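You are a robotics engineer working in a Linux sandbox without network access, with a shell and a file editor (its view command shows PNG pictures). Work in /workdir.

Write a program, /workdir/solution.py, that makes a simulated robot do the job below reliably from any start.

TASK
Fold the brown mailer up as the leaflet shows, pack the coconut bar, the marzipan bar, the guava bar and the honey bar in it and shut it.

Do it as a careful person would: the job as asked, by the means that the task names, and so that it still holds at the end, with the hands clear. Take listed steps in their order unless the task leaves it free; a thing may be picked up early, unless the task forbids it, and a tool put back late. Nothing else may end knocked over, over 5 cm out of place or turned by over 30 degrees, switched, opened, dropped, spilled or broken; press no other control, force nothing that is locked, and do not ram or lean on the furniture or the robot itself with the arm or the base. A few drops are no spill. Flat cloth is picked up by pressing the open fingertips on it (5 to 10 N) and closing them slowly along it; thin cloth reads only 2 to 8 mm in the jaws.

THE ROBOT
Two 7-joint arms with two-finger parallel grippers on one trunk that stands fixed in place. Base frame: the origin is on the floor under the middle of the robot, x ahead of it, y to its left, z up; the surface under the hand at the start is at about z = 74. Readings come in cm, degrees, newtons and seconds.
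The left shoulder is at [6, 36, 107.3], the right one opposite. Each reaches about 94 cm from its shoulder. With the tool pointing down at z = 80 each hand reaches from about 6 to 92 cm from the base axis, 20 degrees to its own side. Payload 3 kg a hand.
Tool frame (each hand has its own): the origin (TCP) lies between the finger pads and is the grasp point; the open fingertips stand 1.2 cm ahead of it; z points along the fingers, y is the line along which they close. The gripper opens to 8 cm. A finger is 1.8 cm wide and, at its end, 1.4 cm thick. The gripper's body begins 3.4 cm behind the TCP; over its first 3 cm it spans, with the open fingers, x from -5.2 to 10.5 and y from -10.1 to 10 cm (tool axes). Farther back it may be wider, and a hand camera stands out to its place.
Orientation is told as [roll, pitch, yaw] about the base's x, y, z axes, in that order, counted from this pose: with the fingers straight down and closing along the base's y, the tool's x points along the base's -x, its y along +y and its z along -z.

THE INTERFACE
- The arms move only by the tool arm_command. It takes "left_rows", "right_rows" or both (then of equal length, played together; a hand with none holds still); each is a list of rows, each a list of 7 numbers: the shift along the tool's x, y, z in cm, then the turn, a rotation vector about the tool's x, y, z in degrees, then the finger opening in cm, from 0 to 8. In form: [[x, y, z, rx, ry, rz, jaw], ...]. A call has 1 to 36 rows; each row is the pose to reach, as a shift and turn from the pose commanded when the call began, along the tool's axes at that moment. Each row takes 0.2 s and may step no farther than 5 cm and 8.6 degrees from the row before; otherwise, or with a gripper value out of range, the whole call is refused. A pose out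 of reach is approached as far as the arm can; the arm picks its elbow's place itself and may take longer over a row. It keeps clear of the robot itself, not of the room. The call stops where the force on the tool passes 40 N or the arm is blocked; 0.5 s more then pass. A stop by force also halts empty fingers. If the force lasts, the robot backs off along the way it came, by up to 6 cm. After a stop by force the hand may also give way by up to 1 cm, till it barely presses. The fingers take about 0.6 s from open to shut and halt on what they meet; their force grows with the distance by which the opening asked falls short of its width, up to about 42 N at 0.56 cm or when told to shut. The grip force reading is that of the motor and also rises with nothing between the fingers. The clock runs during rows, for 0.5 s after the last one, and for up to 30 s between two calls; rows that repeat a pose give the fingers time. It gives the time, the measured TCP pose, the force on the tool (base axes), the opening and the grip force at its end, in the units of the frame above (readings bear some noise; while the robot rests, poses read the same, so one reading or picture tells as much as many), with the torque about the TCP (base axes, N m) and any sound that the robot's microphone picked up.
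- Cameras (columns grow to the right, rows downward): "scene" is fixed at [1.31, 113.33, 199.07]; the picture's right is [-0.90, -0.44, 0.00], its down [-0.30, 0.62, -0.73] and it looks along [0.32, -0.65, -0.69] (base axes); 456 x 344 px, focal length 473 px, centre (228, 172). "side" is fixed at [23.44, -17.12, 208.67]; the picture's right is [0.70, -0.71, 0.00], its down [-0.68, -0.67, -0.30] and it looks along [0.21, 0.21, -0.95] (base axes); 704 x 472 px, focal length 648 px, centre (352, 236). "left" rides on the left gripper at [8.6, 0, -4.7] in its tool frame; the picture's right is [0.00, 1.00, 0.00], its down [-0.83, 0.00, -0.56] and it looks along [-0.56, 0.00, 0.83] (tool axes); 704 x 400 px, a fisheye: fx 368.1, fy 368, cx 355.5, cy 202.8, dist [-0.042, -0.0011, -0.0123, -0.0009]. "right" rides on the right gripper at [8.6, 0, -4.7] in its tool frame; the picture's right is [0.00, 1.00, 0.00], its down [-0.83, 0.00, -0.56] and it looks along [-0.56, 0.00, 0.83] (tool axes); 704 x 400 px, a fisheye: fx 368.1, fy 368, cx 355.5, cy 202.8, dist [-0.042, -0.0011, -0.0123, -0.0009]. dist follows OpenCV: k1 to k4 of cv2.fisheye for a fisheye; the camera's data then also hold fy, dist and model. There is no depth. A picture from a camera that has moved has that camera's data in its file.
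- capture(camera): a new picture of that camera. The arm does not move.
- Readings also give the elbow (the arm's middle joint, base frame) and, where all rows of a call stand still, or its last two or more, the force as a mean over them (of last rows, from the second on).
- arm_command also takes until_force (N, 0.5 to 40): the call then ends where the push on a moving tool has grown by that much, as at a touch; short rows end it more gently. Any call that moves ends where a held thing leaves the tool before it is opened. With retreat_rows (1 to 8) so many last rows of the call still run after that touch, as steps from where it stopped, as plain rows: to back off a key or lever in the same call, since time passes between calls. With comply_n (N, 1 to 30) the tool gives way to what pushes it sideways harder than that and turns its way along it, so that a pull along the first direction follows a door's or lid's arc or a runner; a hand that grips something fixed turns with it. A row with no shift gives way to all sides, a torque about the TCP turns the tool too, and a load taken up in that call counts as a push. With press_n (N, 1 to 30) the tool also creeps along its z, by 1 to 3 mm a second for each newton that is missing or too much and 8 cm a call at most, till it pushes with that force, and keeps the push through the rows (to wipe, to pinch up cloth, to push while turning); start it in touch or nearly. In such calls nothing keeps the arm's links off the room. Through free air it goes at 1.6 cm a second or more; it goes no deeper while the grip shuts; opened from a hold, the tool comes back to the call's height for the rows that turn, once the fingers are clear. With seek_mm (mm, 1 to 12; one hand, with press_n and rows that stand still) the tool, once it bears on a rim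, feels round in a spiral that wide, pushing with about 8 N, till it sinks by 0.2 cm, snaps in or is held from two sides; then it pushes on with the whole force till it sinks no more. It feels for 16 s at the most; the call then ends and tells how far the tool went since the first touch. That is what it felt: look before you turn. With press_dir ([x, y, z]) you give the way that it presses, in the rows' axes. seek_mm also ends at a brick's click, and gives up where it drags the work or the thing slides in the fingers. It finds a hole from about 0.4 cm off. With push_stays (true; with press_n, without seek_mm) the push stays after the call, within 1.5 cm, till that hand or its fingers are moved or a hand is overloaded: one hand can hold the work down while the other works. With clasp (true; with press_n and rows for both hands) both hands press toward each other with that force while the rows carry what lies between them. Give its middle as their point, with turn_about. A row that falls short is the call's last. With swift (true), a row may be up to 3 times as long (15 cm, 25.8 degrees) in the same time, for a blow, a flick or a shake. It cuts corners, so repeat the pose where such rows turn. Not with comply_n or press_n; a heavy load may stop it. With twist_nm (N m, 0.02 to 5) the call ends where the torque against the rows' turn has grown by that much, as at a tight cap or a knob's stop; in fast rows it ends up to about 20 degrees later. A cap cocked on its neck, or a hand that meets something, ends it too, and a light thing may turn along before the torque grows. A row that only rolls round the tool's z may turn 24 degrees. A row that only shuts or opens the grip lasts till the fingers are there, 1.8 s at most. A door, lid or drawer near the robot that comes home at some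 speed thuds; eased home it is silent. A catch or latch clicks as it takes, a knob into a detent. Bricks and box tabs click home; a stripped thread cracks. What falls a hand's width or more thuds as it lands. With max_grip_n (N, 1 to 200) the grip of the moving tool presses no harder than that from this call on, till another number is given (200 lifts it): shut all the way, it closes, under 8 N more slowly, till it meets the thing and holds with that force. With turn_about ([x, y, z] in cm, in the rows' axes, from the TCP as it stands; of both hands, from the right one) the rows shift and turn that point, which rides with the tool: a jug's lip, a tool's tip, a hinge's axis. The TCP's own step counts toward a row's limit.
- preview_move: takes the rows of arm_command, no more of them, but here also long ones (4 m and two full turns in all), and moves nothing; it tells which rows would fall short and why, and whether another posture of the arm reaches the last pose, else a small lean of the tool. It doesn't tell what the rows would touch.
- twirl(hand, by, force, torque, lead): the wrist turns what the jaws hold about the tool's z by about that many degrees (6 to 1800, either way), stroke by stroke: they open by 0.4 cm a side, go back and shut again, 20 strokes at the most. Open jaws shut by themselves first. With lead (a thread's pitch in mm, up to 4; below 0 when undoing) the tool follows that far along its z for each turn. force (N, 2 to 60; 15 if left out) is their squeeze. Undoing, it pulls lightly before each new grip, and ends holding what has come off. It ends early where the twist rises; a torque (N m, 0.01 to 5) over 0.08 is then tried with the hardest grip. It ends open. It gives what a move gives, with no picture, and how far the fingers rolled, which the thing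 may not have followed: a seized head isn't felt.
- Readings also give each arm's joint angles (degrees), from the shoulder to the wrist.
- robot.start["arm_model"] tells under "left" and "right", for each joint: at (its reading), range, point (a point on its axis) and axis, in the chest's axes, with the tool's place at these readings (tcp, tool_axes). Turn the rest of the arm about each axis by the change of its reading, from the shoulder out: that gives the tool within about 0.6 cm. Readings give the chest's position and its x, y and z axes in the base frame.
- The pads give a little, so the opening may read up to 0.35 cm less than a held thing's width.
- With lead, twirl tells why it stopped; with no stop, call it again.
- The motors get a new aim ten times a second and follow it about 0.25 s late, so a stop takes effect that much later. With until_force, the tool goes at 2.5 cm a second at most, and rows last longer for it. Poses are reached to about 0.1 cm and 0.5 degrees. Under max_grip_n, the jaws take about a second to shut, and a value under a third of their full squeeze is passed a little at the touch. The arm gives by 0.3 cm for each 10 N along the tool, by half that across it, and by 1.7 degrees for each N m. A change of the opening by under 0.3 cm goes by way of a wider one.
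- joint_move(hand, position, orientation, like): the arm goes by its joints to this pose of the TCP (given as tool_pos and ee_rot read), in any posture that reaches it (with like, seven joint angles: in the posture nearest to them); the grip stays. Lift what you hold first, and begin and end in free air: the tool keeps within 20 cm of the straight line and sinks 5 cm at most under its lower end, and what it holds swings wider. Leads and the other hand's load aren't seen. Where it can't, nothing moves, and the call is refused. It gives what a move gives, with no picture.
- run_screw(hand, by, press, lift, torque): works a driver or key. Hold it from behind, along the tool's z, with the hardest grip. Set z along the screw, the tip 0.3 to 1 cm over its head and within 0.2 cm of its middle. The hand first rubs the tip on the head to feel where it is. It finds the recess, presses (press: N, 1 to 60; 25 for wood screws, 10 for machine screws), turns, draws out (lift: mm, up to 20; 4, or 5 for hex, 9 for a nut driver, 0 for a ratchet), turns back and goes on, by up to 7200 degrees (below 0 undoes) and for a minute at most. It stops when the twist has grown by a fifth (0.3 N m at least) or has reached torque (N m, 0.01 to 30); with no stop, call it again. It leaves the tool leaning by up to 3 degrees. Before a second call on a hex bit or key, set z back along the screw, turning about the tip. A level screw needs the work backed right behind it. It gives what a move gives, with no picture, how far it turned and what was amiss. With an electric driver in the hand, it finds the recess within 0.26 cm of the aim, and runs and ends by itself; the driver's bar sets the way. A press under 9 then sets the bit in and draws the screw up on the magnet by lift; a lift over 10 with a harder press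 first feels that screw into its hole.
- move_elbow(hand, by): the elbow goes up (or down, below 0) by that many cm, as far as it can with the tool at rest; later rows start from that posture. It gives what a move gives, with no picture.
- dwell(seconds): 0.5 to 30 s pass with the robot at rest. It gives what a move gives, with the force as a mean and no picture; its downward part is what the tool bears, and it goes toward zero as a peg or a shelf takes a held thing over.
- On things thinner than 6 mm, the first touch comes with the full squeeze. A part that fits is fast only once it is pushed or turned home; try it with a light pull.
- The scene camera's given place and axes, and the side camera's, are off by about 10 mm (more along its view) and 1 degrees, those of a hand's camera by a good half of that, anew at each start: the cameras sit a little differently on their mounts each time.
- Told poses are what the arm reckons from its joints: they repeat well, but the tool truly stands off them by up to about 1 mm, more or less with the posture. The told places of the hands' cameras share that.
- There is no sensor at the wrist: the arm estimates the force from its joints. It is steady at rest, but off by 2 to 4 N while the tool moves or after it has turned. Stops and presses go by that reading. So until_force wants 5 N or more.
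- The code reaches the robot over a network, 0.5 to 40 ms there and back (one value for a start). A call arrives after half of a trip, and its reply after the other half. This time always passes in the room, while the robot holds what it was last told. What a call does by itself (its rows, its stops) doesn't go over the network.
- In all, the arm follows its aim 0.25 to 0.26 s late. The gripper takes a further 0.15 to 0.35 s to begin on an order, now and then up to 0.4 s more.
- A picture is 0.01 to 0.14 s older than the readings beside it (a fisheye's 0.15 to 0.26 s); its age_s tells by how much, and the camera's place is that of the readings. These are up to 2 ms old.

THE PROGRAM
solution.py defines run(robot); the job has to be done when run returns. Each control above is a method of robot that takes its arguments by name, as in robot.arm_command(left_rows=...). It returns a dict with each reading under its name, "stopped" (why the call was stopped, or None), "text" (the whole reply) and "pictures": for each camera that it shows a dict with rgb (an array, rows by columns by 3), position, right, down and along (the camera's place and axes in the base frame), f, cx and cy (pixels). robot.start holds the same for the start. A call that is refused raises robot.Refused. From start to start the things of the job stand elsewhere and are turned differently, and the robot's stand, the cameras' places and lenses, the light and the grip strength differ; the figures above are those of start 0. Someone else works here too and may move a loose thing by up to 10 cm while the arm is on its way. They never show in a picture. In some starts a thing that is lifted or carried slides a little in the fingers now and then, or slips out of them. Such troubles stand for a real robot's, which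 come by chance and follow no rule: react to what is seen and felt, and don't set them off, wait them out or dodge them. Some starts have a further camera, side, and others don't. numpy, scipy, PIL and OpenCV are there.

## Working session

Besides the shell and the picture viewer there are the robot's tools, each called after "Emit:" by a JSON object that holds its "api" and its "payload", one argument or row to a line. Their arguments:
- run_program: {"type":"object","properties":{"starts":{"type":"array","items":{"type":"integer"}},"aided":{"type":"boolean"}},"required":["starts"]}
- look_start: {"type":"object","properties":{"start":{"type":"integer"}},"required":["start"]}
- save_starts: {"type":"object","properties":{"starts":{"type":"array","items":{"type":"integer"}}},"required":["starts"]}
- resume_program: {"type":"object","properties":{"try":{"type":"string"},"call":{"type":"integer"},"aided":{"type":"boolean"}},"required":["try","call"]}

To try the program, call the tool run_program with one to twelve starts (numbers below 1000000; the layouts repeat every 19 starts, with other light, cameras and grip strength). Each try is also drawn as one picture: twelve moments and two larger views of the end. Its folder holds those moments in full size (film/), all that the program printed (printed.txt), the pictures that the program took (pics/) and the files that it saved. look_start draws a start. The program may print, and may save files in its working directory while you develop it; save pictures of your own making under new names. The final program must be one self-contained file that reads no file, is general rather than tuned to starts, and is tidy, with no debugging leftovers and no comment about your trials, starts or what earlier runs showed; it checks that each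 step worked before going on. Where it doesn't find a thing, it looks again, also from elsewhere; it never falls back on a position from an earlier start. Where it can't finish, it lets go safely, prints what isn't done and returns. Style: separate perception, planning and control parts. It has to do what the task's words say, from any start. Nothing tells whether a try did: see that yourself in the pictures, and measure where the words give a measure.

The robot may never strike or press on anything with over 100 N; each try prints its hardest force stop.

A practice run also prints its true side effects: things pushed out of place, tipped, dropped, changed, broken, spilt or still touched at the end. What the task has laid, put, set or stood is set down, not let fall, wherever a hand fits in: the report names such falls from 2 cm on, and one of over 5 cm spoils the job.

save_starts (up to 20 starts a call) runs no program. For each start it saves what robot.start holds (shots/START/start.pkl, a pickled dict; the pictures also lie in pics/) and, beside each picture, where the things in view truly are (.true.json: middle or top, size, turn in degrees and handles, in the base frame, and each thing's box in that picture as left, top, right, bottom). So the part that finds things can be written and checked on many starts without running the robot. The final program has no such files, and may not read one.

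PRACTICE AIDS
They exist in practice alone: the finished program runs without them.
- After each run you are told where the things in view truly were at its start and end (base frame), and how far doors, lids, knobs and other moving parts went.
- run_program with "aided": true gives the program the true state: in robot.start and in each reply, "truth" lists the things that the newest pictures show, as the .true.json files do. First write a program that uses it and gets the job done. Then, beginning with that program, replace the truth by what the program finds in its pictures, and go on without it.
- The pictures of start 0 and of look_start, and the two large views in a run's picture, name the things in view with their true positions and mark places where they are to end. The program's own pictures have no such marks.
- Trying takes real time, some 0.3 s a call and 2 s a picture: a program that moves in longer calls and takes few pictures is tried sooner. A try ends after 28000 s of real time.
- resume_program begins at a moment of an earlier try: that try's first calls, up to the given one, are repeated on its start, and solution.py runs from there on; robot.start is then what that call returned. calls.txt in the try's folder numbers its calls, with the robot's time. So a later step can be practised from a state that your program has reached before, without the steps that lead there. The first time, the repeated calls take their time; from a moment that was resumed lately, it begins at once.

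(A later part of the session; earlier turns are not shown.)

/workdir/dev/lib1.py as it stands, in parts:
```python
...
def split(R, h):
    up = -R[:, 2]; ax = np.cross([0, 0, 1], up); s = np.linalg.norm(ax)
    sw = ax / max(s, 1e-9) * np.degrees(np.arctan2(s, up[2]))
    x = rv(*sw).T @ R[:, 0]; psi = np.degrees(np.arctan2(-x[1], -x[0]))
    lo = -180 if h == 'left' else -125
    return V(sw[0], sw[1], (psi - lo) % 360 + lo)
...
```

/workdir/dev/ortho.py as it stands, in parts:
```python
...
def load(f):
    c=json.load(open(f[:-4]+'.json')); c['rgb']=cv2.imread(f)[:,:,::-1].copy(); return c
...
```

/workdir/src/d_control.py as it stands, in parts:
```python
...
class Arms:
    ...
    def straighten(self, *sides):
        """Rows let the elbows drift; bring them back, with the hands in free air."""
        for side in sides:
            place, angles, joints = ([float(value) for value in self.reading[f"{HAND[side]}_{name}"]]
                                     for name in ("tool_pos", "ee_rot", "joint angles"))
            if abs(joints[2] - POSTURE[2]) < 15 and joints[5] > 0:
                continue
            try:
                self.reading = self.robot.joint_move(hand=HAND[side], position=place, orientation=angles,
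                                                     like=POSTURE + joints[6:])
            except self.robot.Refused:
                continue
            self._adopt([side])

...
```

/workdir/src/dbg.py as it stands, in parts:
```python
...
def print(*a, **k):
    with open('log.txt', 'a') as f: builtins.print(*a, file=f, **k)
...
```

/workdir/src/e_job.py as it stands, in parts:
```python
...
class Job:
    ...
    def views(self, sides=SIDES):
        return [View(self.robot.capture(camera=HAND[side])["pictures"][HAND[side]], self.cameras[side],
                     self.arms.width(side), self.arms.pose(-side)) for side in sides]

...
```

```bash
cd /workdir && for s in 88 89; do echo "#### $s"; awk '/^== 9 /,0' runs/065_start$s/log.txt | cut -c1-170 | head -62; done
```

```text
#### 88
== 9 lock the right wall call 148 t=294
    .149/0 l[0,2,0]j7.96 r[-2,-1,8]j0.26 [-0.0,0.0,-0.2] z0.1 
  look 150 q=0.85 0s moved [-0.0,0.1,0.1] err [-0.0,0.0,0.2] lbe=85(79) rbe=84(79)
    .151/0 l[0,1,0]j0.00 r[-3,-1,6]j0.26 [0.0,-0.0,-0.2] z0.1 
    .152/1 l[1,-1,6]j0.00 r[-2,-1,7]j0.26 [0.0,-0.0,-0.2]  
    .153/2 l[-3,-5,12]j0.00 r[-2,1,6]j0.26 [0.0,-0.0,-0.2]  lbe=84 lfe=92
    .154/0 l[-2,-4,14]j0.00 r[-1,0,-1]j7.96 [0.0,-0.0,-0.2]  
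    .155/1 l[-3,-4,13]j0.00 r[-3,0,-1]j7.96 [0.0,-0.0,-0.2]  B=86
    .156/2 l[0,-4,13]j0.00 r[-3,0,-1]j7.96 [0.0,-0.0,-0.2]  lfe=94
    .157/0 l[0,-4,14]j0.00 r[-2,-1,0]j7.96 [0.0,0.1,-0.2]  
  look 158 q=0.88 0s moved [0.2,0.1,-0.7] err [0.2,-0.0,-0.4] F=87(89) B=86(86) lfe=85(94) rbe=84(79)
    .159/0 l[0,-3,14]j0.00 r[-2,1,0]j0.00 [-0.2,0.0,-0.1]  
    .160/1 l[0,-3,13]j0.00 r[0,2,-1]j0.00 [-0.2,0.0,-0.1]  ri=7 rt=7 ro=85
    .161/2 l[-1,-3,12]j0.00 r[0,1,0]j4.07 [-0.2,0.0,-0.2]  ri=11 rt=78 ro=89 rbe=89 rfe=89 lbe=86
    .162/3 l[0,-3,13]j0.00 r[-2,1,3]j3.67 [-0.2,0.0,-0.2]  rt=98 ro=87
    .163/4 l[0,-3,13]j0.00 r[-2,1,5]j3.26 [-0.2,0.0,-0.2]  ri=30
    .164/5 l[0,-2,13]j0.00 r[-3,0,1]j2.60 [-0.2,0.0,-0.2]  ri=51
    .165/6 l[0,-2,12]j0.00 r[-4,2,-1]j2.24 [-0.2,0.0,-0.2]  ri=58
  !! 166 ['stopped in row 3 (left hand): the force on the tool passed its limit at 40 N']
    .166/7 l[0,-4,12]j0.00 r[1,1,0]j1.92 [0.0,0.0,-0.2]  ri=61 lbe=83
Could not lock the right wall: the arm was stopped: stopped in row 3 (left hand): the force on the tool passed its limit at 40 N (the readings are from after the stop); t
    .167/0 l[1,0,2]j2.50 r[-2,0,0]j4.42 [-0.1,0.4,-1.8]  ri=65 rt=77 lbe=70 lo=27 lfe=85
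    .168/0 l[1,2,-1]j2.50 r[-1,0,-2]j4.41 [0.4,0.2,-1.3]  ri=41 rt=56 ro=50 rbe=80 rfe=80 lfe=83
    .169/0 l[0,1,-1]j8.00 r[-2,1,-2]j8.00 [0.4,0.2,-1.3]  
  look 172 q=0.75 0s moved [0.5,0.3,-0.9] err [0.1,0.1,0.4] F=47(89) B=70(86) lbe=85(70) ro=35(50) rt=2(56) ri=2(41)
    .173/0 l[0,0,0]j8.00 r[0,-1,-1]j8.00 [-0.1,-0.1,-0.4]  F=49 B=65
    .176/0 l[1,0,0]j8.00 r[-3,-4,26]j8.00 [0.0,-0.1,0.2]  ri=66 rt=42 ro=48 rfe=83
    .177/0 l[2,0,-1]j8.00 r[-3,2,17]j0.36 [0.5,0.8,-1.1] z0.1 ri=52 rt=61 ro=51 rfe=85 F=85 B=63
    .178/0 l[1,1,0]j0.00 r[-2,2,17]j0.38 [0.5,0.7,-0.9] z0.1 ri=55 rt=58
    .179/1 l[-1,4,5]j0.00 r[-2,2,17]j0.36 [0.5,0.6,-0.4]  
    .180/2 l[0,5,8]j0.00 r[-3,2,17]j0.33 [0.4,0.6,-0.4]  F=87 lfe=91
    .181/0 l[-1,2,4]j0.00 r[-2,0,2]j7.98 [0.5,0.9,4.2]  ri=54 rt=60 ro=48 F=90
    .182/1 l[0,2,4]j0.00 r[-1,0,-1]j7.98 [0.9,-0.2,-1.1]  ri=41 rt=56 lfe=87
    .183/2 l[1,2,3]j0.00 r[-3,-1,-1]j7.98 [0.9,-0.2,-1.1]  
    .184/0 l[0,1,4]j0.00 r[-1,0,-1]j7.98 [0.9,-0.2,-1.1]  
  look 185 q=0.66 1s moved [0.9,-0.1,-1.4] err [0.0,0.1,-0.3] F=87(89) B=65(62) lbe=84(70) ro=41(50) rt=3(56) ri=3(41)
Could not lock the right wall: a wall slipped from the hold
    .186/0 l[0,0,2]j2.50 r[-2,0,0]j7.98 [0.3,-0.5,1.5]  lbe=49 F=83 lfe=99 B=59
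    .187/0 l[0,1,-1]j2.50 r[-1,1,0]j7.98 [0.3,-0.4,1.0]  lbe=61 F=49 lfe=85
    .188/0 l[0,2,-1]j8.00 r[-1,0,0]j7.98 [0.3,-0.4,1.1]  
  look 191 q=0.73 0s moved [0.3,-0.3,1.2] err [0.0,0.1,0.2] F=48(49) lbe=84(61) ro=42(50) rt=3(56) ri=3(41)
    .192/0 l[0,1,0]j8.00 r[-2,0,-1]j7.98 [-0.0,-0.1,-0.3]  ro=50
    .195/0 l[1,1,1]j8.00 r[-4,-2,23]j7.98 [-0.0,-0.1,0.3]  ri=58 rt=52 ro=46 rfe=87
    .196/0 l[0,1,1]j8.00 r[-2,1,24]j0.26 [0.2,0.7,-0.3] z0.1 ri=50 rt=62 rfe=85 F=88
    .197/0 l[1,0,1]j0.00 r[-3,0,24]j0.26 [0.2,0.6,-0.3] z0.1 
    .198/1 l[0,4,3]j0.00 r[-1,2,23]j0.27 [0.2,0.6,-0.3]  
    .199/2 l[-1,4,9]j0.00 r[-2,1,24]j0.27 [0.2,0.6,-0.3]  lfe=94
    .200/0 l[1,3,7]j0.00 r[-2,0,-1]j8.00 [0.2,0.5,0.3]  F=90
    .201/1 l[1,1,1]j0.00 r[-2,0,-1]j8.00 [1.0,-1.5,-2.6]  ri=41 rt=56 ro=50 F=49 lfe=85
    .202/2 l[0,1,0]j0.00 r[-2,1,0]j8.00 [1.0,-1.5,-2.6]  
    .203/0 l[1,2,0]j0.00 r[-1,1,-1]j8.00 [1.0,-1.5,-2.6]  
  look 204 q=0.67 1s moved [1.2,-1.2,-2.4] err [0.2,0.3,0.1] F=44(49) B=65(59) lbe=84(61) ro=44(50) rt=4(56) ri=4(41)
Could not lock the right wall: a wall slipped from the hold
    .205/0 l[1,2,1]j2.50 r[-1,1,0]j8.00 [-0.5,-0.0,-1.9]  lbe=52
    .206/0 l[0,1,-1]j2.50 r[-2,2,-1]j8.00 [-0.5,-0.0,-1.9]  lbe=61
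    .207/0 l[0,1,1]j8.00 r[0,1,0]j8.00 [-0.5,-0.0,-1.9]  
  look 211 q=0.72 0s moved [-0.5,0.1,-2.0] err [0.0,0.1,-0.0] F=48(49) lbe=83(61) ro=42(50) rt=4(56) ri=4(41)
    .212/0 l[1,1,-1]j8.00 r[-1,0,0]j8.00 [-0.0,-0.1,0.0]  
    .215/0 l[1,1,-1]j8.00 r[-4,-5,23]j8.00 [-0.1,-0.0,0.0]  ri=60 rt=50 ro=47 rfe=87
    .216/0 l[0,0,-1]j8.00 r[-2,2,28]j0.27 [0.2,0.6,-0.5]  ri=50 rt=62 rfe=85 F=88
    .217/0 l[0,0,0]j0.00 r[-1,1,28]j0.26 [0.2,0.6,-0.5] z0.1 
    .218/1 l[0,4,4]j0.00 r[-2,1,29]j0.26 [0.2,0.5,0.0]  
#### 89
== 9 lock the right wall call 174 t=321
    .175/0 l[1,-1,-2]j7.97 r[2,-3,7]j0.26 [-0.2,-0.1,-0.3] z0.1 
  look 176 q=0.95 0s moved [-0.0,0.0,0.0] err [0.1,0.1,0.4] rbe=85(80)
    .177/0 l[0,0,-2]j0.00 r[2,-2,8]j0.26 [-0.1,-0.1,0.1] z0.1 
    .178/1 l[1,-1,4]j0.00 r[1,1,6]j0.26 [-0.1,-0.1,-0.4]  
    .179/2 l[-2,-5,10]j0.00 r[1,3,4]j0.26 [-0.1,-0.1,-0.4]  lfe=91 lbe=86
    .180/0 l[-1,-4,11]j0.00 r[3,0,-2]j8.00 [-0.1,0.0,-0.4]  
    .181/1 l[-1,-4,10]j0.00 r[3,0,-1]j8.00 [-0.1,0.0,-0.4]  B=87
    .182/2 l[-1,-4,9]j0.00 r[3,1,1]j8.00 [-0.0,0.0,-0.9]  lbe=88
    .183/0 l[1,-3,8]j0.00 r[2,0,-1]j8.00 [-0.0,0.0,-0.9]  
  look 184 q=0.84 0s moved [-0.0,-0.0,-0.8] err [0.0,-0.1,0.1] F=87(88) B=88(87) lfe=85(92) rbe=85(80)
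    .185/0 l[2,-3,8]j0.00 r[2,2,0]j0.00 [-0.0,0.1,-0.2] z0.1 
    .186/1 l[2,-2,9]j0.00 r[3,2,-1]j0.00 [-0.1,0.1,-0.2] z0.1 lfe=92 ro=86 rt=7 ri=6
    .187/2 l[0,-1,9]j0.00 r[2,2,2]j4.03 [-0.1,0.1,-0.2]  rfe=89 rbe=89 ro=89 rt=80 ri=11
    .188/3 l[0,-1,9]j0.00 r[2,2,3]j3.58 [-0.1,0.1,-0.2]  rt=98
    .189/4 l[0,-1,9]j0.00 r[1,1,3]j3.20 [-0.1,0.1,-0.2]  ri=31
    .190/5 l[0,-1,8]j0.00 r[0,2,3]j2.62 [-0.1,0.1,-0.2]  ri=50
    .191/6 l[0,-1,9]j0.00 r[-1,2,0]j2.30 [-0.1,0.1,-0.2]  ri=58
    .192/7 l[0,-1,8]j0.00 r[-3,3,0]j1.98 [0.1,0.1,-0.2] z0.1 lfe=89 ri=61
    .193/8 l[0,-1,8]j0.00 r[-3,2,0]j1.79 [0.2,0.1,-0.2] z0.1 lfe=88 lbe=86 rt=91 ri=71
    .194/9 l[0,0,8]j0.00 r[-2,2,2]j1.63 [0.3,0.1,-0.2] z0.1 rt=85 ri=79
    .195/0 l[0,1,7]j0.00 r[4,-4,24]j1.70 [0.3,0.1,-0.2]  lfe=86 rt=81 ri=85
    .196/1 l[-1,0,7]j0.00 r[5,-2,21]j1.28 [0.3,0.1,-0.2]  ro=90 rt=71 ri=102
    .197/2 l[0,0,7]j0.00 r[6,0,20]j1.12 [0.3,0.1,-0.2]  ri=106
    .198/0 l[-1,0,8]j0.00 r[1,0,-1]j1.41 [0.3,0.1,-0.2]  
    .199/1 l[-1,0,8]j0.00 r[4,1,-1]j1.06 [0.3,0.1,-0.2]  
    .200/2 l[-1,0,7]j0.00 r[8,-1,17]j1.06 [0.3,0.1,-0.2]  
    .201/0 l[-1,0,8]j0.00 r[2,1,0]j1.38 [0.2,0.1,-0.2]  
  !! 202 ['stopped in row 3 (right hand): the held thing left the tool']
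    .203/1 l[0,3,10]j0.00 r[5,2,0]j0.93 [0.2,0.1,-0.2] z0.1 rt=80 ri=101
  !! 204 ['heard: click']
    .204/2 l[0,3,9]j0.00 r[7,-3,14]j1.09 [0.2,0.1,-0.2]  rt=89 ri=90
    .205/0 l[0,2,10]j0.00 r[3,1,3]j2.98 [0.2,0.1,-0.2]  
    .206/1 l[0,3,11]j0.00 r[1,3,-1]j2.98 [0.2,0.1,-0.2] z0.1 
== 10 lock the left wall call 206 t=380
    .207/0 l[-1,2,10]j0.00 r[3,1,0]j8.00 [0.2,0.1,-0.2]  
  look 208 q=0.79 0s moved [0.2,0.0,-0.6] err [0.1,-0.1,-0.4]
    .209/0 l[-1,1,11]j0.00 r[2,-1,-1]j3.49 [-0.1,0.1,0.3]  
    .210/1 l[0,1,11]j0.00 r[2,-2,1]j3.49 [-0.1,0.1,0.4]  rt=90 ri=89
    .211/2 l[0,2,10]j0.00 r[2,-1,0]j0.29 [-0.1,0.1,0.4] z0.1 
    .212/0 l[1,0,-4]j0.00 r[2,0,1]j0.26 [-0.1,0.2,-0.1] z0.1 lfe=83
    .213/0 l[1,-1,-3]j8.00 r[3,0,1]j0.26 [-0.1,0.2,-0.1] z0.1 
  look 214 q=0.84 0s moved [0.2,0.2,-0.4] err [0.3,0.0,-0.3] F=88(89) B=88(88)
    .215/0 l[1,0,0]j0.00 r[2,-1,2]j0.26 [-0.3,-0.0,0.3] z0.1 
    .216/1 l[-1,0,-3]j0.00 r[2,0,1]j0.26 [-0.2,-0.0,0.1] z0.1 lfe=89 lo=89 lt=6 li=5
    .217/2 l[2,1,2]j4.06 r[2,1,-1]j0.26 [-0.3,-0.0,0.3] z0.1 lbe=90 lt=80 li=10
    .218/3 l[1,1,3]j3.65 r[3,1,-1]j0.26 [-0.2,-0.0,0.3] z0.1 lt=95 li=12
    .219/4 l[1,0,4]j3.26 r[4,0,0]j0.26 [-0.2,-0.0,0.3]  lt=98 li=27
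  !! 220 ['stopped in row 5 (left hand): the held thing left the tool']
    .221/5 l[-4,0,2]j1.98 r[6,0,-1]j0.26 [-0.1,-0.1,-0.4]  li=60
    .222/6 l[-2,2,1]j2.27 r[3,0,-2]j0.26 [-0.3,-0.1,0.3] z0.1 lbe=92 li=56
    .223/7 l[0,2,-1]j1.98 r[2,-1,-2]j0.26 [-0.3,-0.1,0.3] z0.1 lbe=90 li=62
    .224/8 l[1,1,0]j1.82 r[2,0,-1]j0.26 [-0.3,-0.1,0.3] z0.1 lt=90 li=70
    .225/9 l[3,-1,0]j1.66 r[0,1,0]j0.26 [-0.3,-0.1,0.3] z0.1 lt=84 li=79
    .226/0 l[1,-4,24]j1.76 r[-1,3,-1]j0.26 [-0.3,-0.1,0.3]  lt=82 li=82
    .227/1 l[1,-3,23]j1.57 r[-1,3,0]j0.26 [-0.3,-0.1,0.1]  lt=76 li=91
  !! 228 ['stopped in row 5 (left hand): the force on the tool passed its limit at 44 N']
    .228/2 l[1,1,2]j0.93 r[7,-1,4]j0.26 [-0.2,-0.0,0.3]  lt=70 li=110
Could not lock the left wall: the arm was stopped: stopped in row 5 (left hand): the force on the tool passed its limit at 44 N (the readings are from after the stop); th
  !! 229 ['heard: click']
    .229/0 l[3,0,-1]j3.39 r[3,0,-2]j2.78 [-0.2,0.1,0.3]  lt=80 li=99
    .230/0 l[4,-1,-3]j3.39 r[1,0,-1]j2.78 [-0.2,0.1,0.3]  
```

```bash
cd /workdir && cat > dev/seat.py <<'EOF'
import re,sys,glob
for d in sorted(sum([glob.glob(f'/workdir/runs/{b}_start*') for b in sys.argv[1:]],[])):
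    t=open(d+'/log.txt').read()
    for st,h in(('lock the right','r'),('lock the left','l')):
        m=re.search(r'== \d+ '+st+r'.*?(?=\n==|\Z)',t,re.S)
        if not m: continue
        L=m.group(0).split('\n'); out=[]; on=False
        for l in L:
            g=re.match(r'\s+\.\d+/(\d+) .*?'+h+r'\[(-?\d+),(-?\d+),(-?\d+)\]j([\d.]+)',l)
            if g and g.group(1)=='9': on=True
            if on and 'click' in l: out.append('CLICK')
            if on and 'limit' in l: out.append('STOP')
            if on and g:
                if float(g.group(5))>2.5: break
                out.append(f'{g.group(5)}/{g.group(4)}')
        print(d[-7:],h,*out)
EOF
python3 dev/seat.py 064 065
```

```text
start58 r 1.12/-1 1.43/0 1.53/1 0.99/13
start58 l 1.09/1 1.43/2 0.99/2 CLICK 1.02/16
start59 r 1.13/-1 1.43/-1 CLICK 0.94/-1 1.04/12
start59 l 0.90/2 1.42/-1 0.92/-2 1.02/20 1.32/-3 0.94/-3 CLICK 0.96/13
start60 r 1.32/3 1.40/2 0.97/2 CLICK 1.03/12
start60 l 1.13/-1 1.43/0 0.95/-1 CLICK 0.95/12
start66 r 1.19/4 1.42/0 0.96/1 CLICK 1.22/15
start80 r 1.63/-1 1.72/18 1.34/18 1.12/16 1.43/-1 1.08/0 CLICK 1.03/12
start80 l 1.45/3 1.54/14 CLICK 0.97/4 0.99/16
start81 r 1.66/-1 1.73/19 1.32/16 1.22/18 1.42/-2 CLICK 1.01/-2 1.08/13
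start81 l 1.66/2 1.73/22 1.46/23 STOP 1.08/0 STOP
start82 r 1.63/3 1.71/22 CLICK 0.98/4 1.01/12
start82 l 1.63/2 1.71/20 CLICK 1.00/2 1.06/16
start83 r 1.63/1 1.75/22 1.50/23 1.25/20 1.36/0 1.02/0 CLICK 0.98/13
start83 l 1.48/3 1.62/16 1.08/9 1.08/23 1.38/3 1.04/3 1.04/23 CLICK 1.44/3 0.95/3 0.98/17
start84 r 1.07/0 1.33/0 0.95/1 CLICK 1.00/15
start84 l 1.14/1 1.47/3 0.94/2 CLICK 0.96/13
start86 r 1.25/4 1.50/10 CLICK 1.00/4 1.07/16
start86 l 1.20/5 1.50/5 0.95/1 CLICK 0.95/13
start87 r 1.29/2 1.52/8 CLICK 0.97/3 1.05/17
start87 l 1.36/1 1.52/8 1.05/2 1.05/16 1.36/-3 1.01/-2 CLICK 0.97/10
start88 r
start89 r 1.63/2 1.70/24 1.28/21 1.12/20 1.41/-1 1.06/-1 1.06/17 1.38/0 0.93/0 CLICK 1.09/14
start89 l 1.66/0 1.76/24 1.57/23 STOP 0.93/2 STOP CLICK
```

```bash
cd /workdir && awk '/^== 2 /,/^== 5 /' runs/065_start87/log.txt | cut -c1-150 | head -90
```

```text
== 2 crease the front wall call 42 t=66
    .43/0 l[-1,2,-2]j7.96 r[-1,-1,-2]j7.96 [0.1,-0.1,-0.3]  
  look 47 q=0.98 0s moved [0.0,0.0,0.0] err [-0.0,0.1,0.3] F=-0(0)
    .48/0 l[-1,3,-2]j0.00 r[-3,3,-1]j0.00 [0.0,-0.1,-0.3]  
    .51/0 l[-1,3,-2]j0.00 r[-2,4,0]j0.00 [0.0,-0.1,-0.3]  
    .52/0 l[-2,1,8]j0.00 r[-2,0,9]j0.00 [0.0,-0.1,-0.3]  
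    .53/0 l[1,2,6]j0.00 r[3,2,7]j0.00 [-1.7,-6.8,-10.2]  
    .54/0 l[0,1,-2]j0.00 r[0,-1,0]j0.00 [-1.7,-6.9,-10.2] z0.1 
    .55/0 l[2,-1,0]j8.00 r[1,-1,-2]j8.00 [0.0,-0.3,0.6] z0.1 
  look 59 q=0.94 0s moved [0.0,-0.3,0.5] err [0.0,0.0,-0.1] F=0(0)
    .60/0 l[0,-1,-3]j4.02 r[1,-4,1]j0.00 [-0.0,-0.0,0.1] z0.1 
    .61/1 l[0,-2,-4]j4.02 r[0,-4,-1]j0.00 [-0.0,-0.0,0.1] z0.1 
    .62/2 l[0,-2,-4]j4.02 r[5,-9,22]j0.00 [-0.0,-0.0,0.1]  
  !! 63 ['stopped in row 9 (right hand): the force on the tool passed its limit at 40 N']
    .63/3 l[1,-4,-4]j4.06 r[0,-3,5]j0.00 [0.1,0.6,-0.4]  F=8
Could not crease the front wall: the arm was stopped: stopped in row 9 (right hand): the force on the tool passed its limit at 40 N (the readings are 
    .64/0 l[2,-2,-4]j6.55 r[1,-4,6]j2.46 [1.1,0.8,0.1]  F=4
    .65/0 l[1,-1,-4]j6.55 r[0,-5,0]j2.50 [1.2,0.8,0.6] z0.1 
    .66/0 l[3,-1,0]j7.96 r[0,-2,-1]j7.96 [1.2,0.8,0.6] z0.1 
  look 68 q=0.90 0s moved [1.1,0.9,0.5] err [-0.1,0.0,-0.1] F=3(4)
    .69/0 l[0,-1,-4]j4.06 r[1,-4,-1]j0.00 [0.1,-0.0,0.1] z0.1 
    .70/1 l[0,-1,-4]j4.06 r[0,-6,0]j0.00 [0.1,-0.0,0.1] z0.1 
    .71/2 l[0,-1,-5]j4.06 r[4,-13,24]j0.00 [0.1,-0.0,0.1]  
    .72/3 l[0,-7,-4]j4.02 r[4,-7,21]j0.00 [-0.0,0.2,-0.4]  F=105
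    .73/4 l[0,-1,-4]j4.06 r[3,-8,20]j0.00 [-0.0,0.2,-0.4]  F=51
    .74/5 l[0,-2,-3]j4.06 r[1,-4,0]j0.00 [-0.0,0.2,-0.4] z0.1 
    .75/6 l[0,-2,-4]j4.06 r[1,-2,-1]j0.00 [-0.0,0.2,-0.4] z0.1 
    .76/0 l[1,1,0]j8.00 r[0,-3,0]j8.00 [-0.0,0.2,-0.4] z0.1 
  look 78 q=0.90 0s moved [0.0,0.1,-0.0] err [0.0,-0.0,0.4] F=52(51)
== 3 crease the back wall call 78 t=138
    .79/0 l[0,0,0]j8.00 r[1,-2,1]j8.00 [-0.0,0.0,-0.4] z0.1 
    .82/0 l[1,0,0]j8.00 r[0,-2,0]j8.00 [-0.0,0.0,-0.4] z0.1 
    .83/0 l[3,-1,3]j0.66 r[1,-2,0]j8.00 [-0.0,0.5,0.8]  F=77
    .84/0 l[3,-1,0]j0.27 r[1,-2,0]j8.00 [0.1,0.0,-0.4] z3.1 F=62 B=3
    .85/1 l[2,0,3]j0.27 r[1,-3,0]j8.00 [0.1,0.1,-0.4] z0.1 F=89 B=0
    .86/0 l[4,-4,1]j0.27 r[1,-3,-1]j8.00 [-1.9,9.4,-2.0] z0.1 
    .87/0 l[4,-2,1]j0.27 r[2,-2,-1]j8.00 [0.1,-0.0,-0.5] z0.1 
  look 88 q=0.97 0s moved [0.1,-0.0,-0.8] err [-0.0,-0.0,-0.3]
    .89/0 l[4,-1,2]j0.27 r[0,-3,-1]j0.00 [0.0,0.0,0.3] z0.1 
    .90/1 l[4,0,2]j0.27 r[5,-13,26]j0.00 [0.0,0.0,0.3] z0.1 
    .91/2 l[-4,-1,-3]j0.27 r[4,-12,25]j0.00 [-0.1,2.7,-0.4] z4.6 F=44 B=60
    .92/3 l[-2,1,-1]j0.27 r[5,-11,25]j0.00 [0.0,0.7,0.3] z2.6 F=67 B=29
    .93/4 l[1,0,-1]j0.27 r[1,-3,-2]j0.00 [0.1,0.7,-0.1] z2.6 
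    .94/5 l[3,1,4]j0.27 r[2,-4,0]j0.00 [0.0,0.0,-0.1] z0.3 F=87 B=6
    .95/6 l[2,-1,7]j0.27 r[2,-4,0]j0.00 [0.0,0.0,-0.2]  F=90 B=4
    .96/0 l[2,1,1]j8.00 r[1,-3,-1]j0.00 [-0.1,0.4,-1.5] z0.3 F=51 B=6
    .97/1 l[2,0,-1]j8.00 r[1,-4,-1]j0.00 [-0.1,0.1,-0.8] z1.2 B=13
    .98/2 l[3,-1,0]j8.00 r[1,-4,-1]j0.00 [-0.1,0.1,-0.7] z1.2 
    .99/0 l[1,1,0]j8.00 r[3,-2,-1]j8.00 [-0.1,0.1,-0.7] z1.2 
  look 101 q=0.82 0s moved [-0.0,0.0,-0.5] err [0.0,-0.1,0.2] F=36(51) B=5(13)
Could not crease the back wall: the fold did not stay
    .102/0 l[2,1,0]j8.00 r[3,-2,-1]j8.00 [-0.0,0.1,-0.2] z1.2 
    .103/0 l[3,0,0]j8.00 r[0,-3,-1]j8.00 [-0.0,0.1,-0.2] z1.2 
    .104/0 l[1,-1,-2]j8.00 r[0,-4,1]j8.00 [-0.0,0.1,-0.3] z1.2 
    .107/0 l[2,-1,0]j8.00 r[0,-2,1]j8.00 [-0.0,-0.0,-0.3] z0.2 
    .108/0 l[2,0,2]j0.66 r[2,-2,0]j8.00 [0.1,0.5,0.8]  F=77 B=15
    .109/0 l[2,-2,-1]j0.27 r[1,-2,-1]j8.00 [0.1,-0.2,0.1] z2.3 F=53 B=20
    .110/1 l[3,0,2]j0.27 r[2,-3,-2]j8.00 [0.2,0.1,0.2] z0.1 F=90
    .111/0 l[-1,-4,6]j0.27 r[3,0,1]j0.00 [0.1,-0.1,-0.3]  rw=-2 B=13
    .112/1 l[2,-2,1]j0.27 r[4,-7,25]j0.00 [0.2,-0.1,-0.3] z0.1 rw=0 B=0
    .113/2 l[0,-3,1]j0.27 r[4,-7,26]j0.00 [0.1,2.6,-0.9] z4.6 F=44 B=60
    .114/3 l[-2,1,1]j0.27 r[4,-7,26]j0.00 [0.1,0.7,-0.7] z2.6 ro=2 F=67 B=29
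    .115/4 l[1,1,-1]j0.27 r[2,-2,1]j0.00 [0.2,0.7,-0.3] z2.6 
    .116/5 l[2,0,1]j0.27 r[2,-2,1]j0.00 [0.1,-0.0,-0.3] z0.3 F=87 B=15
    .117/6 l[1,0,3]j0.27 r[0,-3,0]j0.00 [0.2,-0.0,-0.3]  F=89 B=18
    .118/0 l[2,0,1]j8.00 r[1,-2,-1]j0.00 [0.1,0.6,-0.3]  F=51
    .119/1 l[1,1,0]j8.00 r[0,-1,-1]j0.00 [0.1,0.6,-0.3]  
    .120/2 l[1,-1,1]j8.00 r[1,0,1]j0.00 [0.1,0.6,-0.3]  
    .121/0 l[2,-2,-2]j8.00 r[2,-2,0]j8.00 [0.1,0.6,-0.3]  
  look 123 q=0.84 0s moved [0.1,0.7,-0.2] err [0.0,0.1,0.1] F=52(51) B=19(19)
== 4 raise the back wall call 123 t=222
  !! 124 ['stopped in row 9 (right hand): the force on the tool passed its limit at 40 N']
    .124/0 l[1,1,1]j5.46 r[1,-1,0]j0.35 [-0.0,-0.1,-0.1]  
Could not raise the back wall: the arm was stopped: stopped in row 9 (right hand): the force on the tool passed its limit at 40 N (the readings are fr
    .125/0 l[0,0,0]j7.96 r[-1,-2,-1]j2.81 [-0.0,-0.1,-0.1]  
    .126/0 l[2,1,-2]j7.96 r[-1,-3,-1]j2.81 [-0.0,-0.1,-0.1]  
  !! 127 ['stopped in row 9 (right hand): the force on the tool passed its limit at 40 N']
    .127/0 l[1,1,-1]j5.46 r[0,-2,-1]j1.01 [-0.0,-0.1,-0.1]  
Could not raise the back wall: the arm was stopped: stopped in row 9 (right hand): the force on the tool passed its limit at 40 N (the readings are fr
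    .128/0 l[2,-1,0]j7.96 r[0,-1,-1]j3.51 [-0.0,-0.1,-0.1]  
    .129/0 l[2,0,0]j7.96 r[0,-2,-1]j3.51 [-0.0,-0.1,-0.1]  
  !! 130 ['stopped in row 9 (right hand): the force on the tool passed its limit at 40 N']
    .130/0 l[1,1,-1]j5.54 r[1,-3,0]j1.29 [-0.0,-0.1,-0.1]  
Could not raise the back wall: the arm was stopped: stopped in row 9 (right hand): the force on the tool passed its limit at 40 N (the readings are fr
    .131/0 l[1,0,0]j8.00 r[1,-3,1]j3.78 [-0.0,-0.1,-0.1]  
    .132/0 l[2,1,-2]j8.00 r[1,-3,-2]j3.78 [-0.0,-0.1,-0.1]  
    .133/0 l[0,0,0]j5.50 r[0,-1,-2]j0.00 [-0.0,-0.1,-0.1]  
    .134/1 l[1,-6,24]j5.50 r[2,-2,-2]j0.00 [-0.0,-0.1,-0.1] z0.1 
    .135/2 l[2,-5,24]j5.50 r[0,1,-1]j0.00 [-0.0,-0.2,-0.8] z0.7 lbe=-2 lo=2 L=10
    .136/3 l[1,-4,24]j5.54 r[-2,-3,-1]j0.00 [0.1,-0.2,-0.7] z0.1 lo=-0 L=1
```

```bash
cd /workdir && grep -n "table" runs/065_start87/log.txt; sed -n 122,134p runs/065_start87/calls.txt | cut -c1-200; ls runs/065_start87 | grep -v pkl; ls runs/065_start87/film; python3 - <<'EOF'
import json,glob
for i in range(19):
    T={}
    for f in glob.glob(f'shots/{i}/**/*.true.json',recursive=True):
        d=json.load(open(f)); d=d if isinstance(d,list) else d.get('things',d)
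        for t in d: T[t['name']]=t
    print(i,*[f"{n[:4]}({t['centre'][0]:.0f},{t['centre'][1]:.0f},{t['yaw']:.0f})" for n,t in sorted(T.items()) if 'centre' in t and 'yaw' in t])
EOF
```

```text
2:  table [30.0,0.3,-89.5] box [44.6,-1.0,-78.7]
3:== 1 make room on the table call 9 t=8
122 221.9 s capture
123 222.0 s capture
124 224.7 s arm_command
125 226.4 s arm_command
126 229.8 s arm_command
127 232.0 s arm_command
128 233.8 s arm_command
129 237.1 s arm_command
130 239.4 s arm_command
131 241.3 s arm_command
132 244.7 s arm_command
133 247.4 s arm_command
134 249.7 s arm_command
calls.txt
film
film.png
log.txt
pics
printed.txt
solution.py
00_0s.png
01_39s.png
02_63s.png
03_102s.png
04_151s.png
05_212s.png
06_263s.png
07_375s.png
08_516s.png
09_674s.png
10_749s.png
11_871s.png
0 brow(47,7,-70) coco(59,29,174) guav(51,-27,122) hone(75,-17,-131) marz(47,33,114)
1 brow(60,-13,-98) coco(71,8,97) guav(72,-39,-56) hone(64,-57,81) marz(51,6,156)
2 brow(41,-9,48) coco(45,18,-131) guav(34,-31,166) hone(44,-29,-20) marz(43,32,-54)
3 brow(58,-9,-105) coco(52,15,-114) guav(61,-35,-36) hone(74,-35,25) marz(61,19,-159)
4 brow(49,5,109) coco(46,38,-159) guav(61,-24,163) hone(42,-31,-162) marz(56,36,-8)
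5 brow(66,6,-174) coco(56,33,46) guav(53,-35,80) hone(62,-39,-24) marz(64,24,21)
6 brow(46,-0,-73) coco(51,28,-127) guav(42,-32,-128) hone(70,-11,-112) marz(61,32,-99)
7 brow(67,3,146) coco(61,24,-45) guav(56,-31,-156) hone(69,-31,-139) marz(49,26,176)
8 brow(46,-14,-105) coco(53,12,46) guav(62,-41,-107) hone(37,-41,-90) marz(43,20,-6)
9 brow(44,-5,-124) coco(40,17,-13) guav(37,-29,-3) hone(67,-28,-25) marz(69,22,66)
10 brow(57,4,108) coco(50,43,175) guav(47,-22,-134) hone(46,-35,118) marz(38,21,-152)
11 brow(45,-1,-79) coco(42,29,19) guav(47,-40,-54) hone(62,-23,65) marz(52,22,94)
12 brow(42,2,-72) coco(41,32,-51) guav(33,-30,-153) hone(56,-34,-10) leaf(78,10,-85) marz(46,24,15)
13 brow(50,0,167) coco(43,28,174) guav(63,-32,122) hone(41,-35,-14) marz(42,34,-175)
14 brow(56,-19,45) coco(52,12,111) guav(57,-51,-175) hone(78,-47,58) marz(68,9,-145)
15 brow(49,-9,163) coco(35,14,128) guav(65,-26,35) hone(37,-39,-133) marz(50,32,33)
16 brow(40,-4,-33) coco(33,23,-132) guav(45,-50,-98) hone(46,-24,11) marz(64,25,-175)
17 brow(67,-24,52) coco(69,12,-151) guav(50,-43,-112) hone(46,-34,19) marz(60,9,-178)
18 brow(41,-14,128) coco(45,7,-75) guav(35,-42,129) hone(65,-30,-137) marz(50,18,-11)
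```

View /workdir/runs/065_start87/film/05_212s.png

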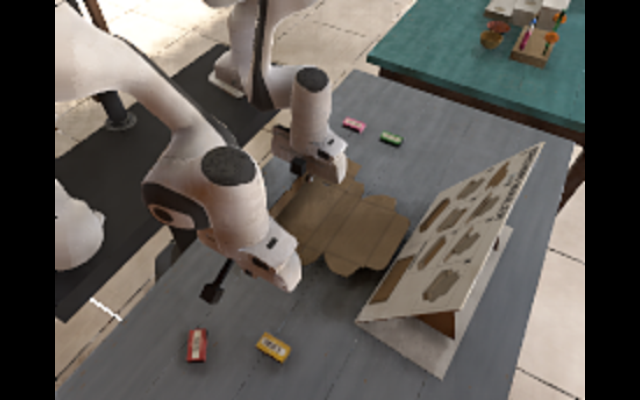

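```bash
cd /workdir && cat dev/kin.py; cat dev/reh.py | head -60; cat runs/065_start87/printed.txt | head -20
```

```text
import sys; sys.path.insert(0,'/workdir/dev')
from lib1 import *
from builtins import print
MODEL = pickle.load(open('/workdir/shots/0/start.pkl','rb'))['arm_model']
M_ = {h: {k: np.array(v, float) for k, v in m.items()} for h, m in MODEL.items()}
def rod(u, a):
    K = np.array([[0,-u[2],u[1]],[u[2],0,-u[0]],[-u[1],u[0],0]]); return np.eye(3)+np.sin(a)*K+(1-np.cos(a))*K@K
for m in M_.values(): m['axis'] /= np.linalg.norm(m['axis'],axis=1)[:,None]
Z = V(0,0,107.31)
def fk(h, q):
    m = M_[h]; T = np.eye(3); t = np.zeros(3); pts = []; ax = []
    for a0, a, p, u in zip(m['at'], q, m['point'], m['axis']):
        pts.append(T @ p + t); ax.append(T @ u); Q = rod(u, np.radians(a - a0)); t = t + T @ (p - Q @ p); T = T @ Q
    return np.array(pts) + Z, np.array(ax), T @ m['tcp'] + t + Z, T @ m['tool_axes'].T
def ik(h, q, p, R, it=8, null=0):
    q = np.array(q, float); lo, hi = M_[h]['range'].T
    for _ in range(it):
        P, A, t, Q = fk(h, q); E = R @ Q.T; w = V(E[2,1]-E[1,2], E[0,2]-E[2,0], E[1,0]-E[0,1])/2
        e = np.r_[(p - t) / 30, w]
        if np.abs(e).max() < 3e-4: break
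        J = np.r_[np.cross(A, t - P).T / 30, A.T]
        for k in range(2):
            dq = np.degrees(J.T @ np.linalg.solve(J @ J.T + 1e-4 * np.eye(6), e))
            bad = ((q + dq < lo) & (q <= lo + .01)) | ((q + dq > hi) & (q >= hi - .01))
            if not bad.any(): break
            J[:, bad] = 0
        q = np.clip(q + dq * min(1, 20 / np.abs(dq).max()), lo, hi)
    return q, np.abs(e).max() * 30
def follow(h, q, p, R, n=12):
    _, _, p0, Q = fk(h, q); a, b = split(Q, h), split(R, h)
    for f in np.linspace(0, 1, n + 1)[1:]: q, e = ik(h, q, p0 + (p - p0) * f, join(a + (b - a) * f))
    return q, e
def spheres(h, q, side=-1, par=(9.5, 3.5, 4.5, 4.5, 6)):
    P, A, t, R = fk(h, q); S = []; off, rp, r6, r7, r5 = par
    for d in np.arange(13, 26, 3): S.append([*(t - R[:, 2] * d), r7])
    for d in (0, 4): S.append([*(P[5] + side * A[5] * d), r6])
    S.append([*((P[5] + t - R[:, 2] * 20.7) / 2), r6])
    for d, o, r in ((0, off, rp), (4, off, rp), (8, off-.5, rp), (12, off - 2, rp), (17, off * .45, 5), (22, 0, r5), (27, 0, r5), (33, 0, r5)): S.append([*(P[5] - A[4] * d + side * A[5] * o), r])
    for d in (-6, 6): S.append([*(P[3] + A[3] * d), 6.5])
    return np.array(S)
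def gap(a, b): return (np.linalg.norm(a[:, None, :3] - b[None, :, :3], axis=2) - a[:, None, 3] - b[None, :, 3]).min()
if __name__ == '__main__':
    ql=[17.8, 21.1, 21.6, 115.1, 7.4, 61.8, 36.9]; qr=[-8.4, 29.0, 36.3, 145.6, 59.2, 4.3, -128.1]
    print(fk('left',ql)[2], fk('right',qr)[2], M_['left']['axis'].round(1), M_['left']['range'])
    o=pickle.load(open('/workdir/runs/016_start0/probe.pkl','rb')); F = Frame(48, 6, -90, 88); D=[(ql,qr)]
    for x in o:
        if x[6] is not None and x[6]<30:
            q,e=follow('right',M_['right']['at'],*F.at((x[6]+.5,x[4],x[5]),x[2],x[3])[:2]); D.append((x[8],q))
    for sl in (1,-1):
        for sr in (1,-1):
            g=np.array([gap(spheres('left',a,sl),spheres('right',b,sr)) for a,b in D]); print(sl,sr,len(g),g[0].round(1),np.percentile(g,[0,10,50,90,100]).round(1))
def run(robot):
    global TABLE_Z, require
    TABLE_Z=77.; require=lambda *a:None
    k=int(os.getcwd().split('start')[-1].split('_')[0])//19; edge,POSTURE[0],POSTURE[2]=VAR[k]; print(VAR[k])
    job=Job(robot); a=job.arms; job.table=Frame(edge,0,-90); job.mailer=Mailer(edge_place(job.table) if 2 in STEPS else work_place(job.table)); out=[]; cnt=[0]
    job.slide_to_edge=lambda:job.inspect(); job.approach=lambda plan:a.do(*plan()); job.views=lambda *a:[]
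    globals()['track_mailer']=lambda v,m,c:(m,1)
    def margin():
        P={s:a.pose(s) for s in SIDES}; W={s:p.pos-20*p.rot[:,2] for s,p in P.items()}; d=W[1]-W[-1]
        if np.linalg.norm(d)>36: return 9
        d=P[-1].rot.T@d/np.linalg.norm(d); t=robot.preview_move(left_rows=[[*map(float,d*i),0,0,0,4] for i in range(1,7)])['text']
        m=re.search(r'row (\d+): the arm would meet the other',t); return int(m.group(1))-1 if m else 9
    def do(*moves):
        for i,m in enumerate(moves):
            rows=a._rows(m); n=max(map(len,rows.values())); worst=9; bad=''; st=max(3,int(6/m.step)); st=min(st,20)
            for j in range(0,n,st):
                try: a._play(Move({s:r[j:j+st] for s,r in rows.items()}))
                except Trouble: pass
                x=re.search(r'(\w)\w+ hand out[^(]*\(row \d+: ([^)]*)',a.reading['text'])
                if x or a.reading['stopped']: bad=a.reading['stopped'] or x.group(1)+':'+x.group(2).replace('the arm would meet the','')[:34]
                worst=min(worst,margin())
            if worst<5 or bad: out.append(f'{cnt[0]}.{i}/{len(moves)}:{worst}'+(f'[{bad}]' if bad else ''))
        cnt[0]+=1; return True
    a.do=do
    for i,(t,step) in enumerate(job.steps()):
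        if i in STEPS:
            out.clear(); cnt[0]=0; step(); print(i,t[:22],*out,'J3',*[round(a.reading[HAND[s]+'_joint angles'][2]) for s in SIDES])
```

```bash
cd /workdir && grep -h "  table" runs/06[0-5]_start*/log.txt /dev/null | head -0; for d in runs/06[45]_start*; do s=${d##*start}; echo -n "L$((s%19)):$(grep -h '  table' $d/log.txt | cut -c10-13) "; done; python3 - <<'EOF'
import pickle,numpy as np,cv2
T=[]
for i in range(19):
    p=pickle.load(open(f'shots/{i}/start.pkl','rb'))['pictures']; c=p.get('side') or p['scene']
    k=3.0; ys=np.arange(40,-45,-1/k); xs=np.arange(100,45,-1/k); Y,X=np.meshgrid(ys,xs); ims=[]
    P=np.stack([X,Y,0*X+74],-1); out=np.zeros(X.shape+(3,),np.uint8)
    for c in [p['scene']]+([p['side']] if 'side' in p else []):
        d=P-np.array(c['position']); z=d@c['along']; u=c['cx']+c['f']*(d@c['right'])/z; v=c['cy']+c['f']*(d@c['down'])/z
        im=cv2.remap(np.asarray(c['rgb']),u.astype('f4'),v.astype('f4'),cv2.INTER_LINEAR); m=im.sum(2)>0; out[m]=im[m]
    out=np.ascontiguousarray(out[...,::-1])
    for x in(60,70,80): cv2.line(out,(0,int((100-x)*k)),(999,int((100-x)*k)),(0,0,255) if x==70 else (255,0,0),1)
    cv2.putText(out,str(i),(2,14),0,.5,(0,255,255),2); T.append(out)
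T.append(0*T[0]); cv2.imwrite('v/o.png',np.vstack([np.hstack(T[i:i+5]) for i in range(0,20,5)]))
EOF
```

```text
L1:40.0 L2:25.0 L3:44.7 L9:30.0 L4:35.0 L5:40.0 L6:34.8 L7:40.0 L8:30.0 L10:30.0 L11:30.0 L12:25.0 L13:30.0 L14: 
```

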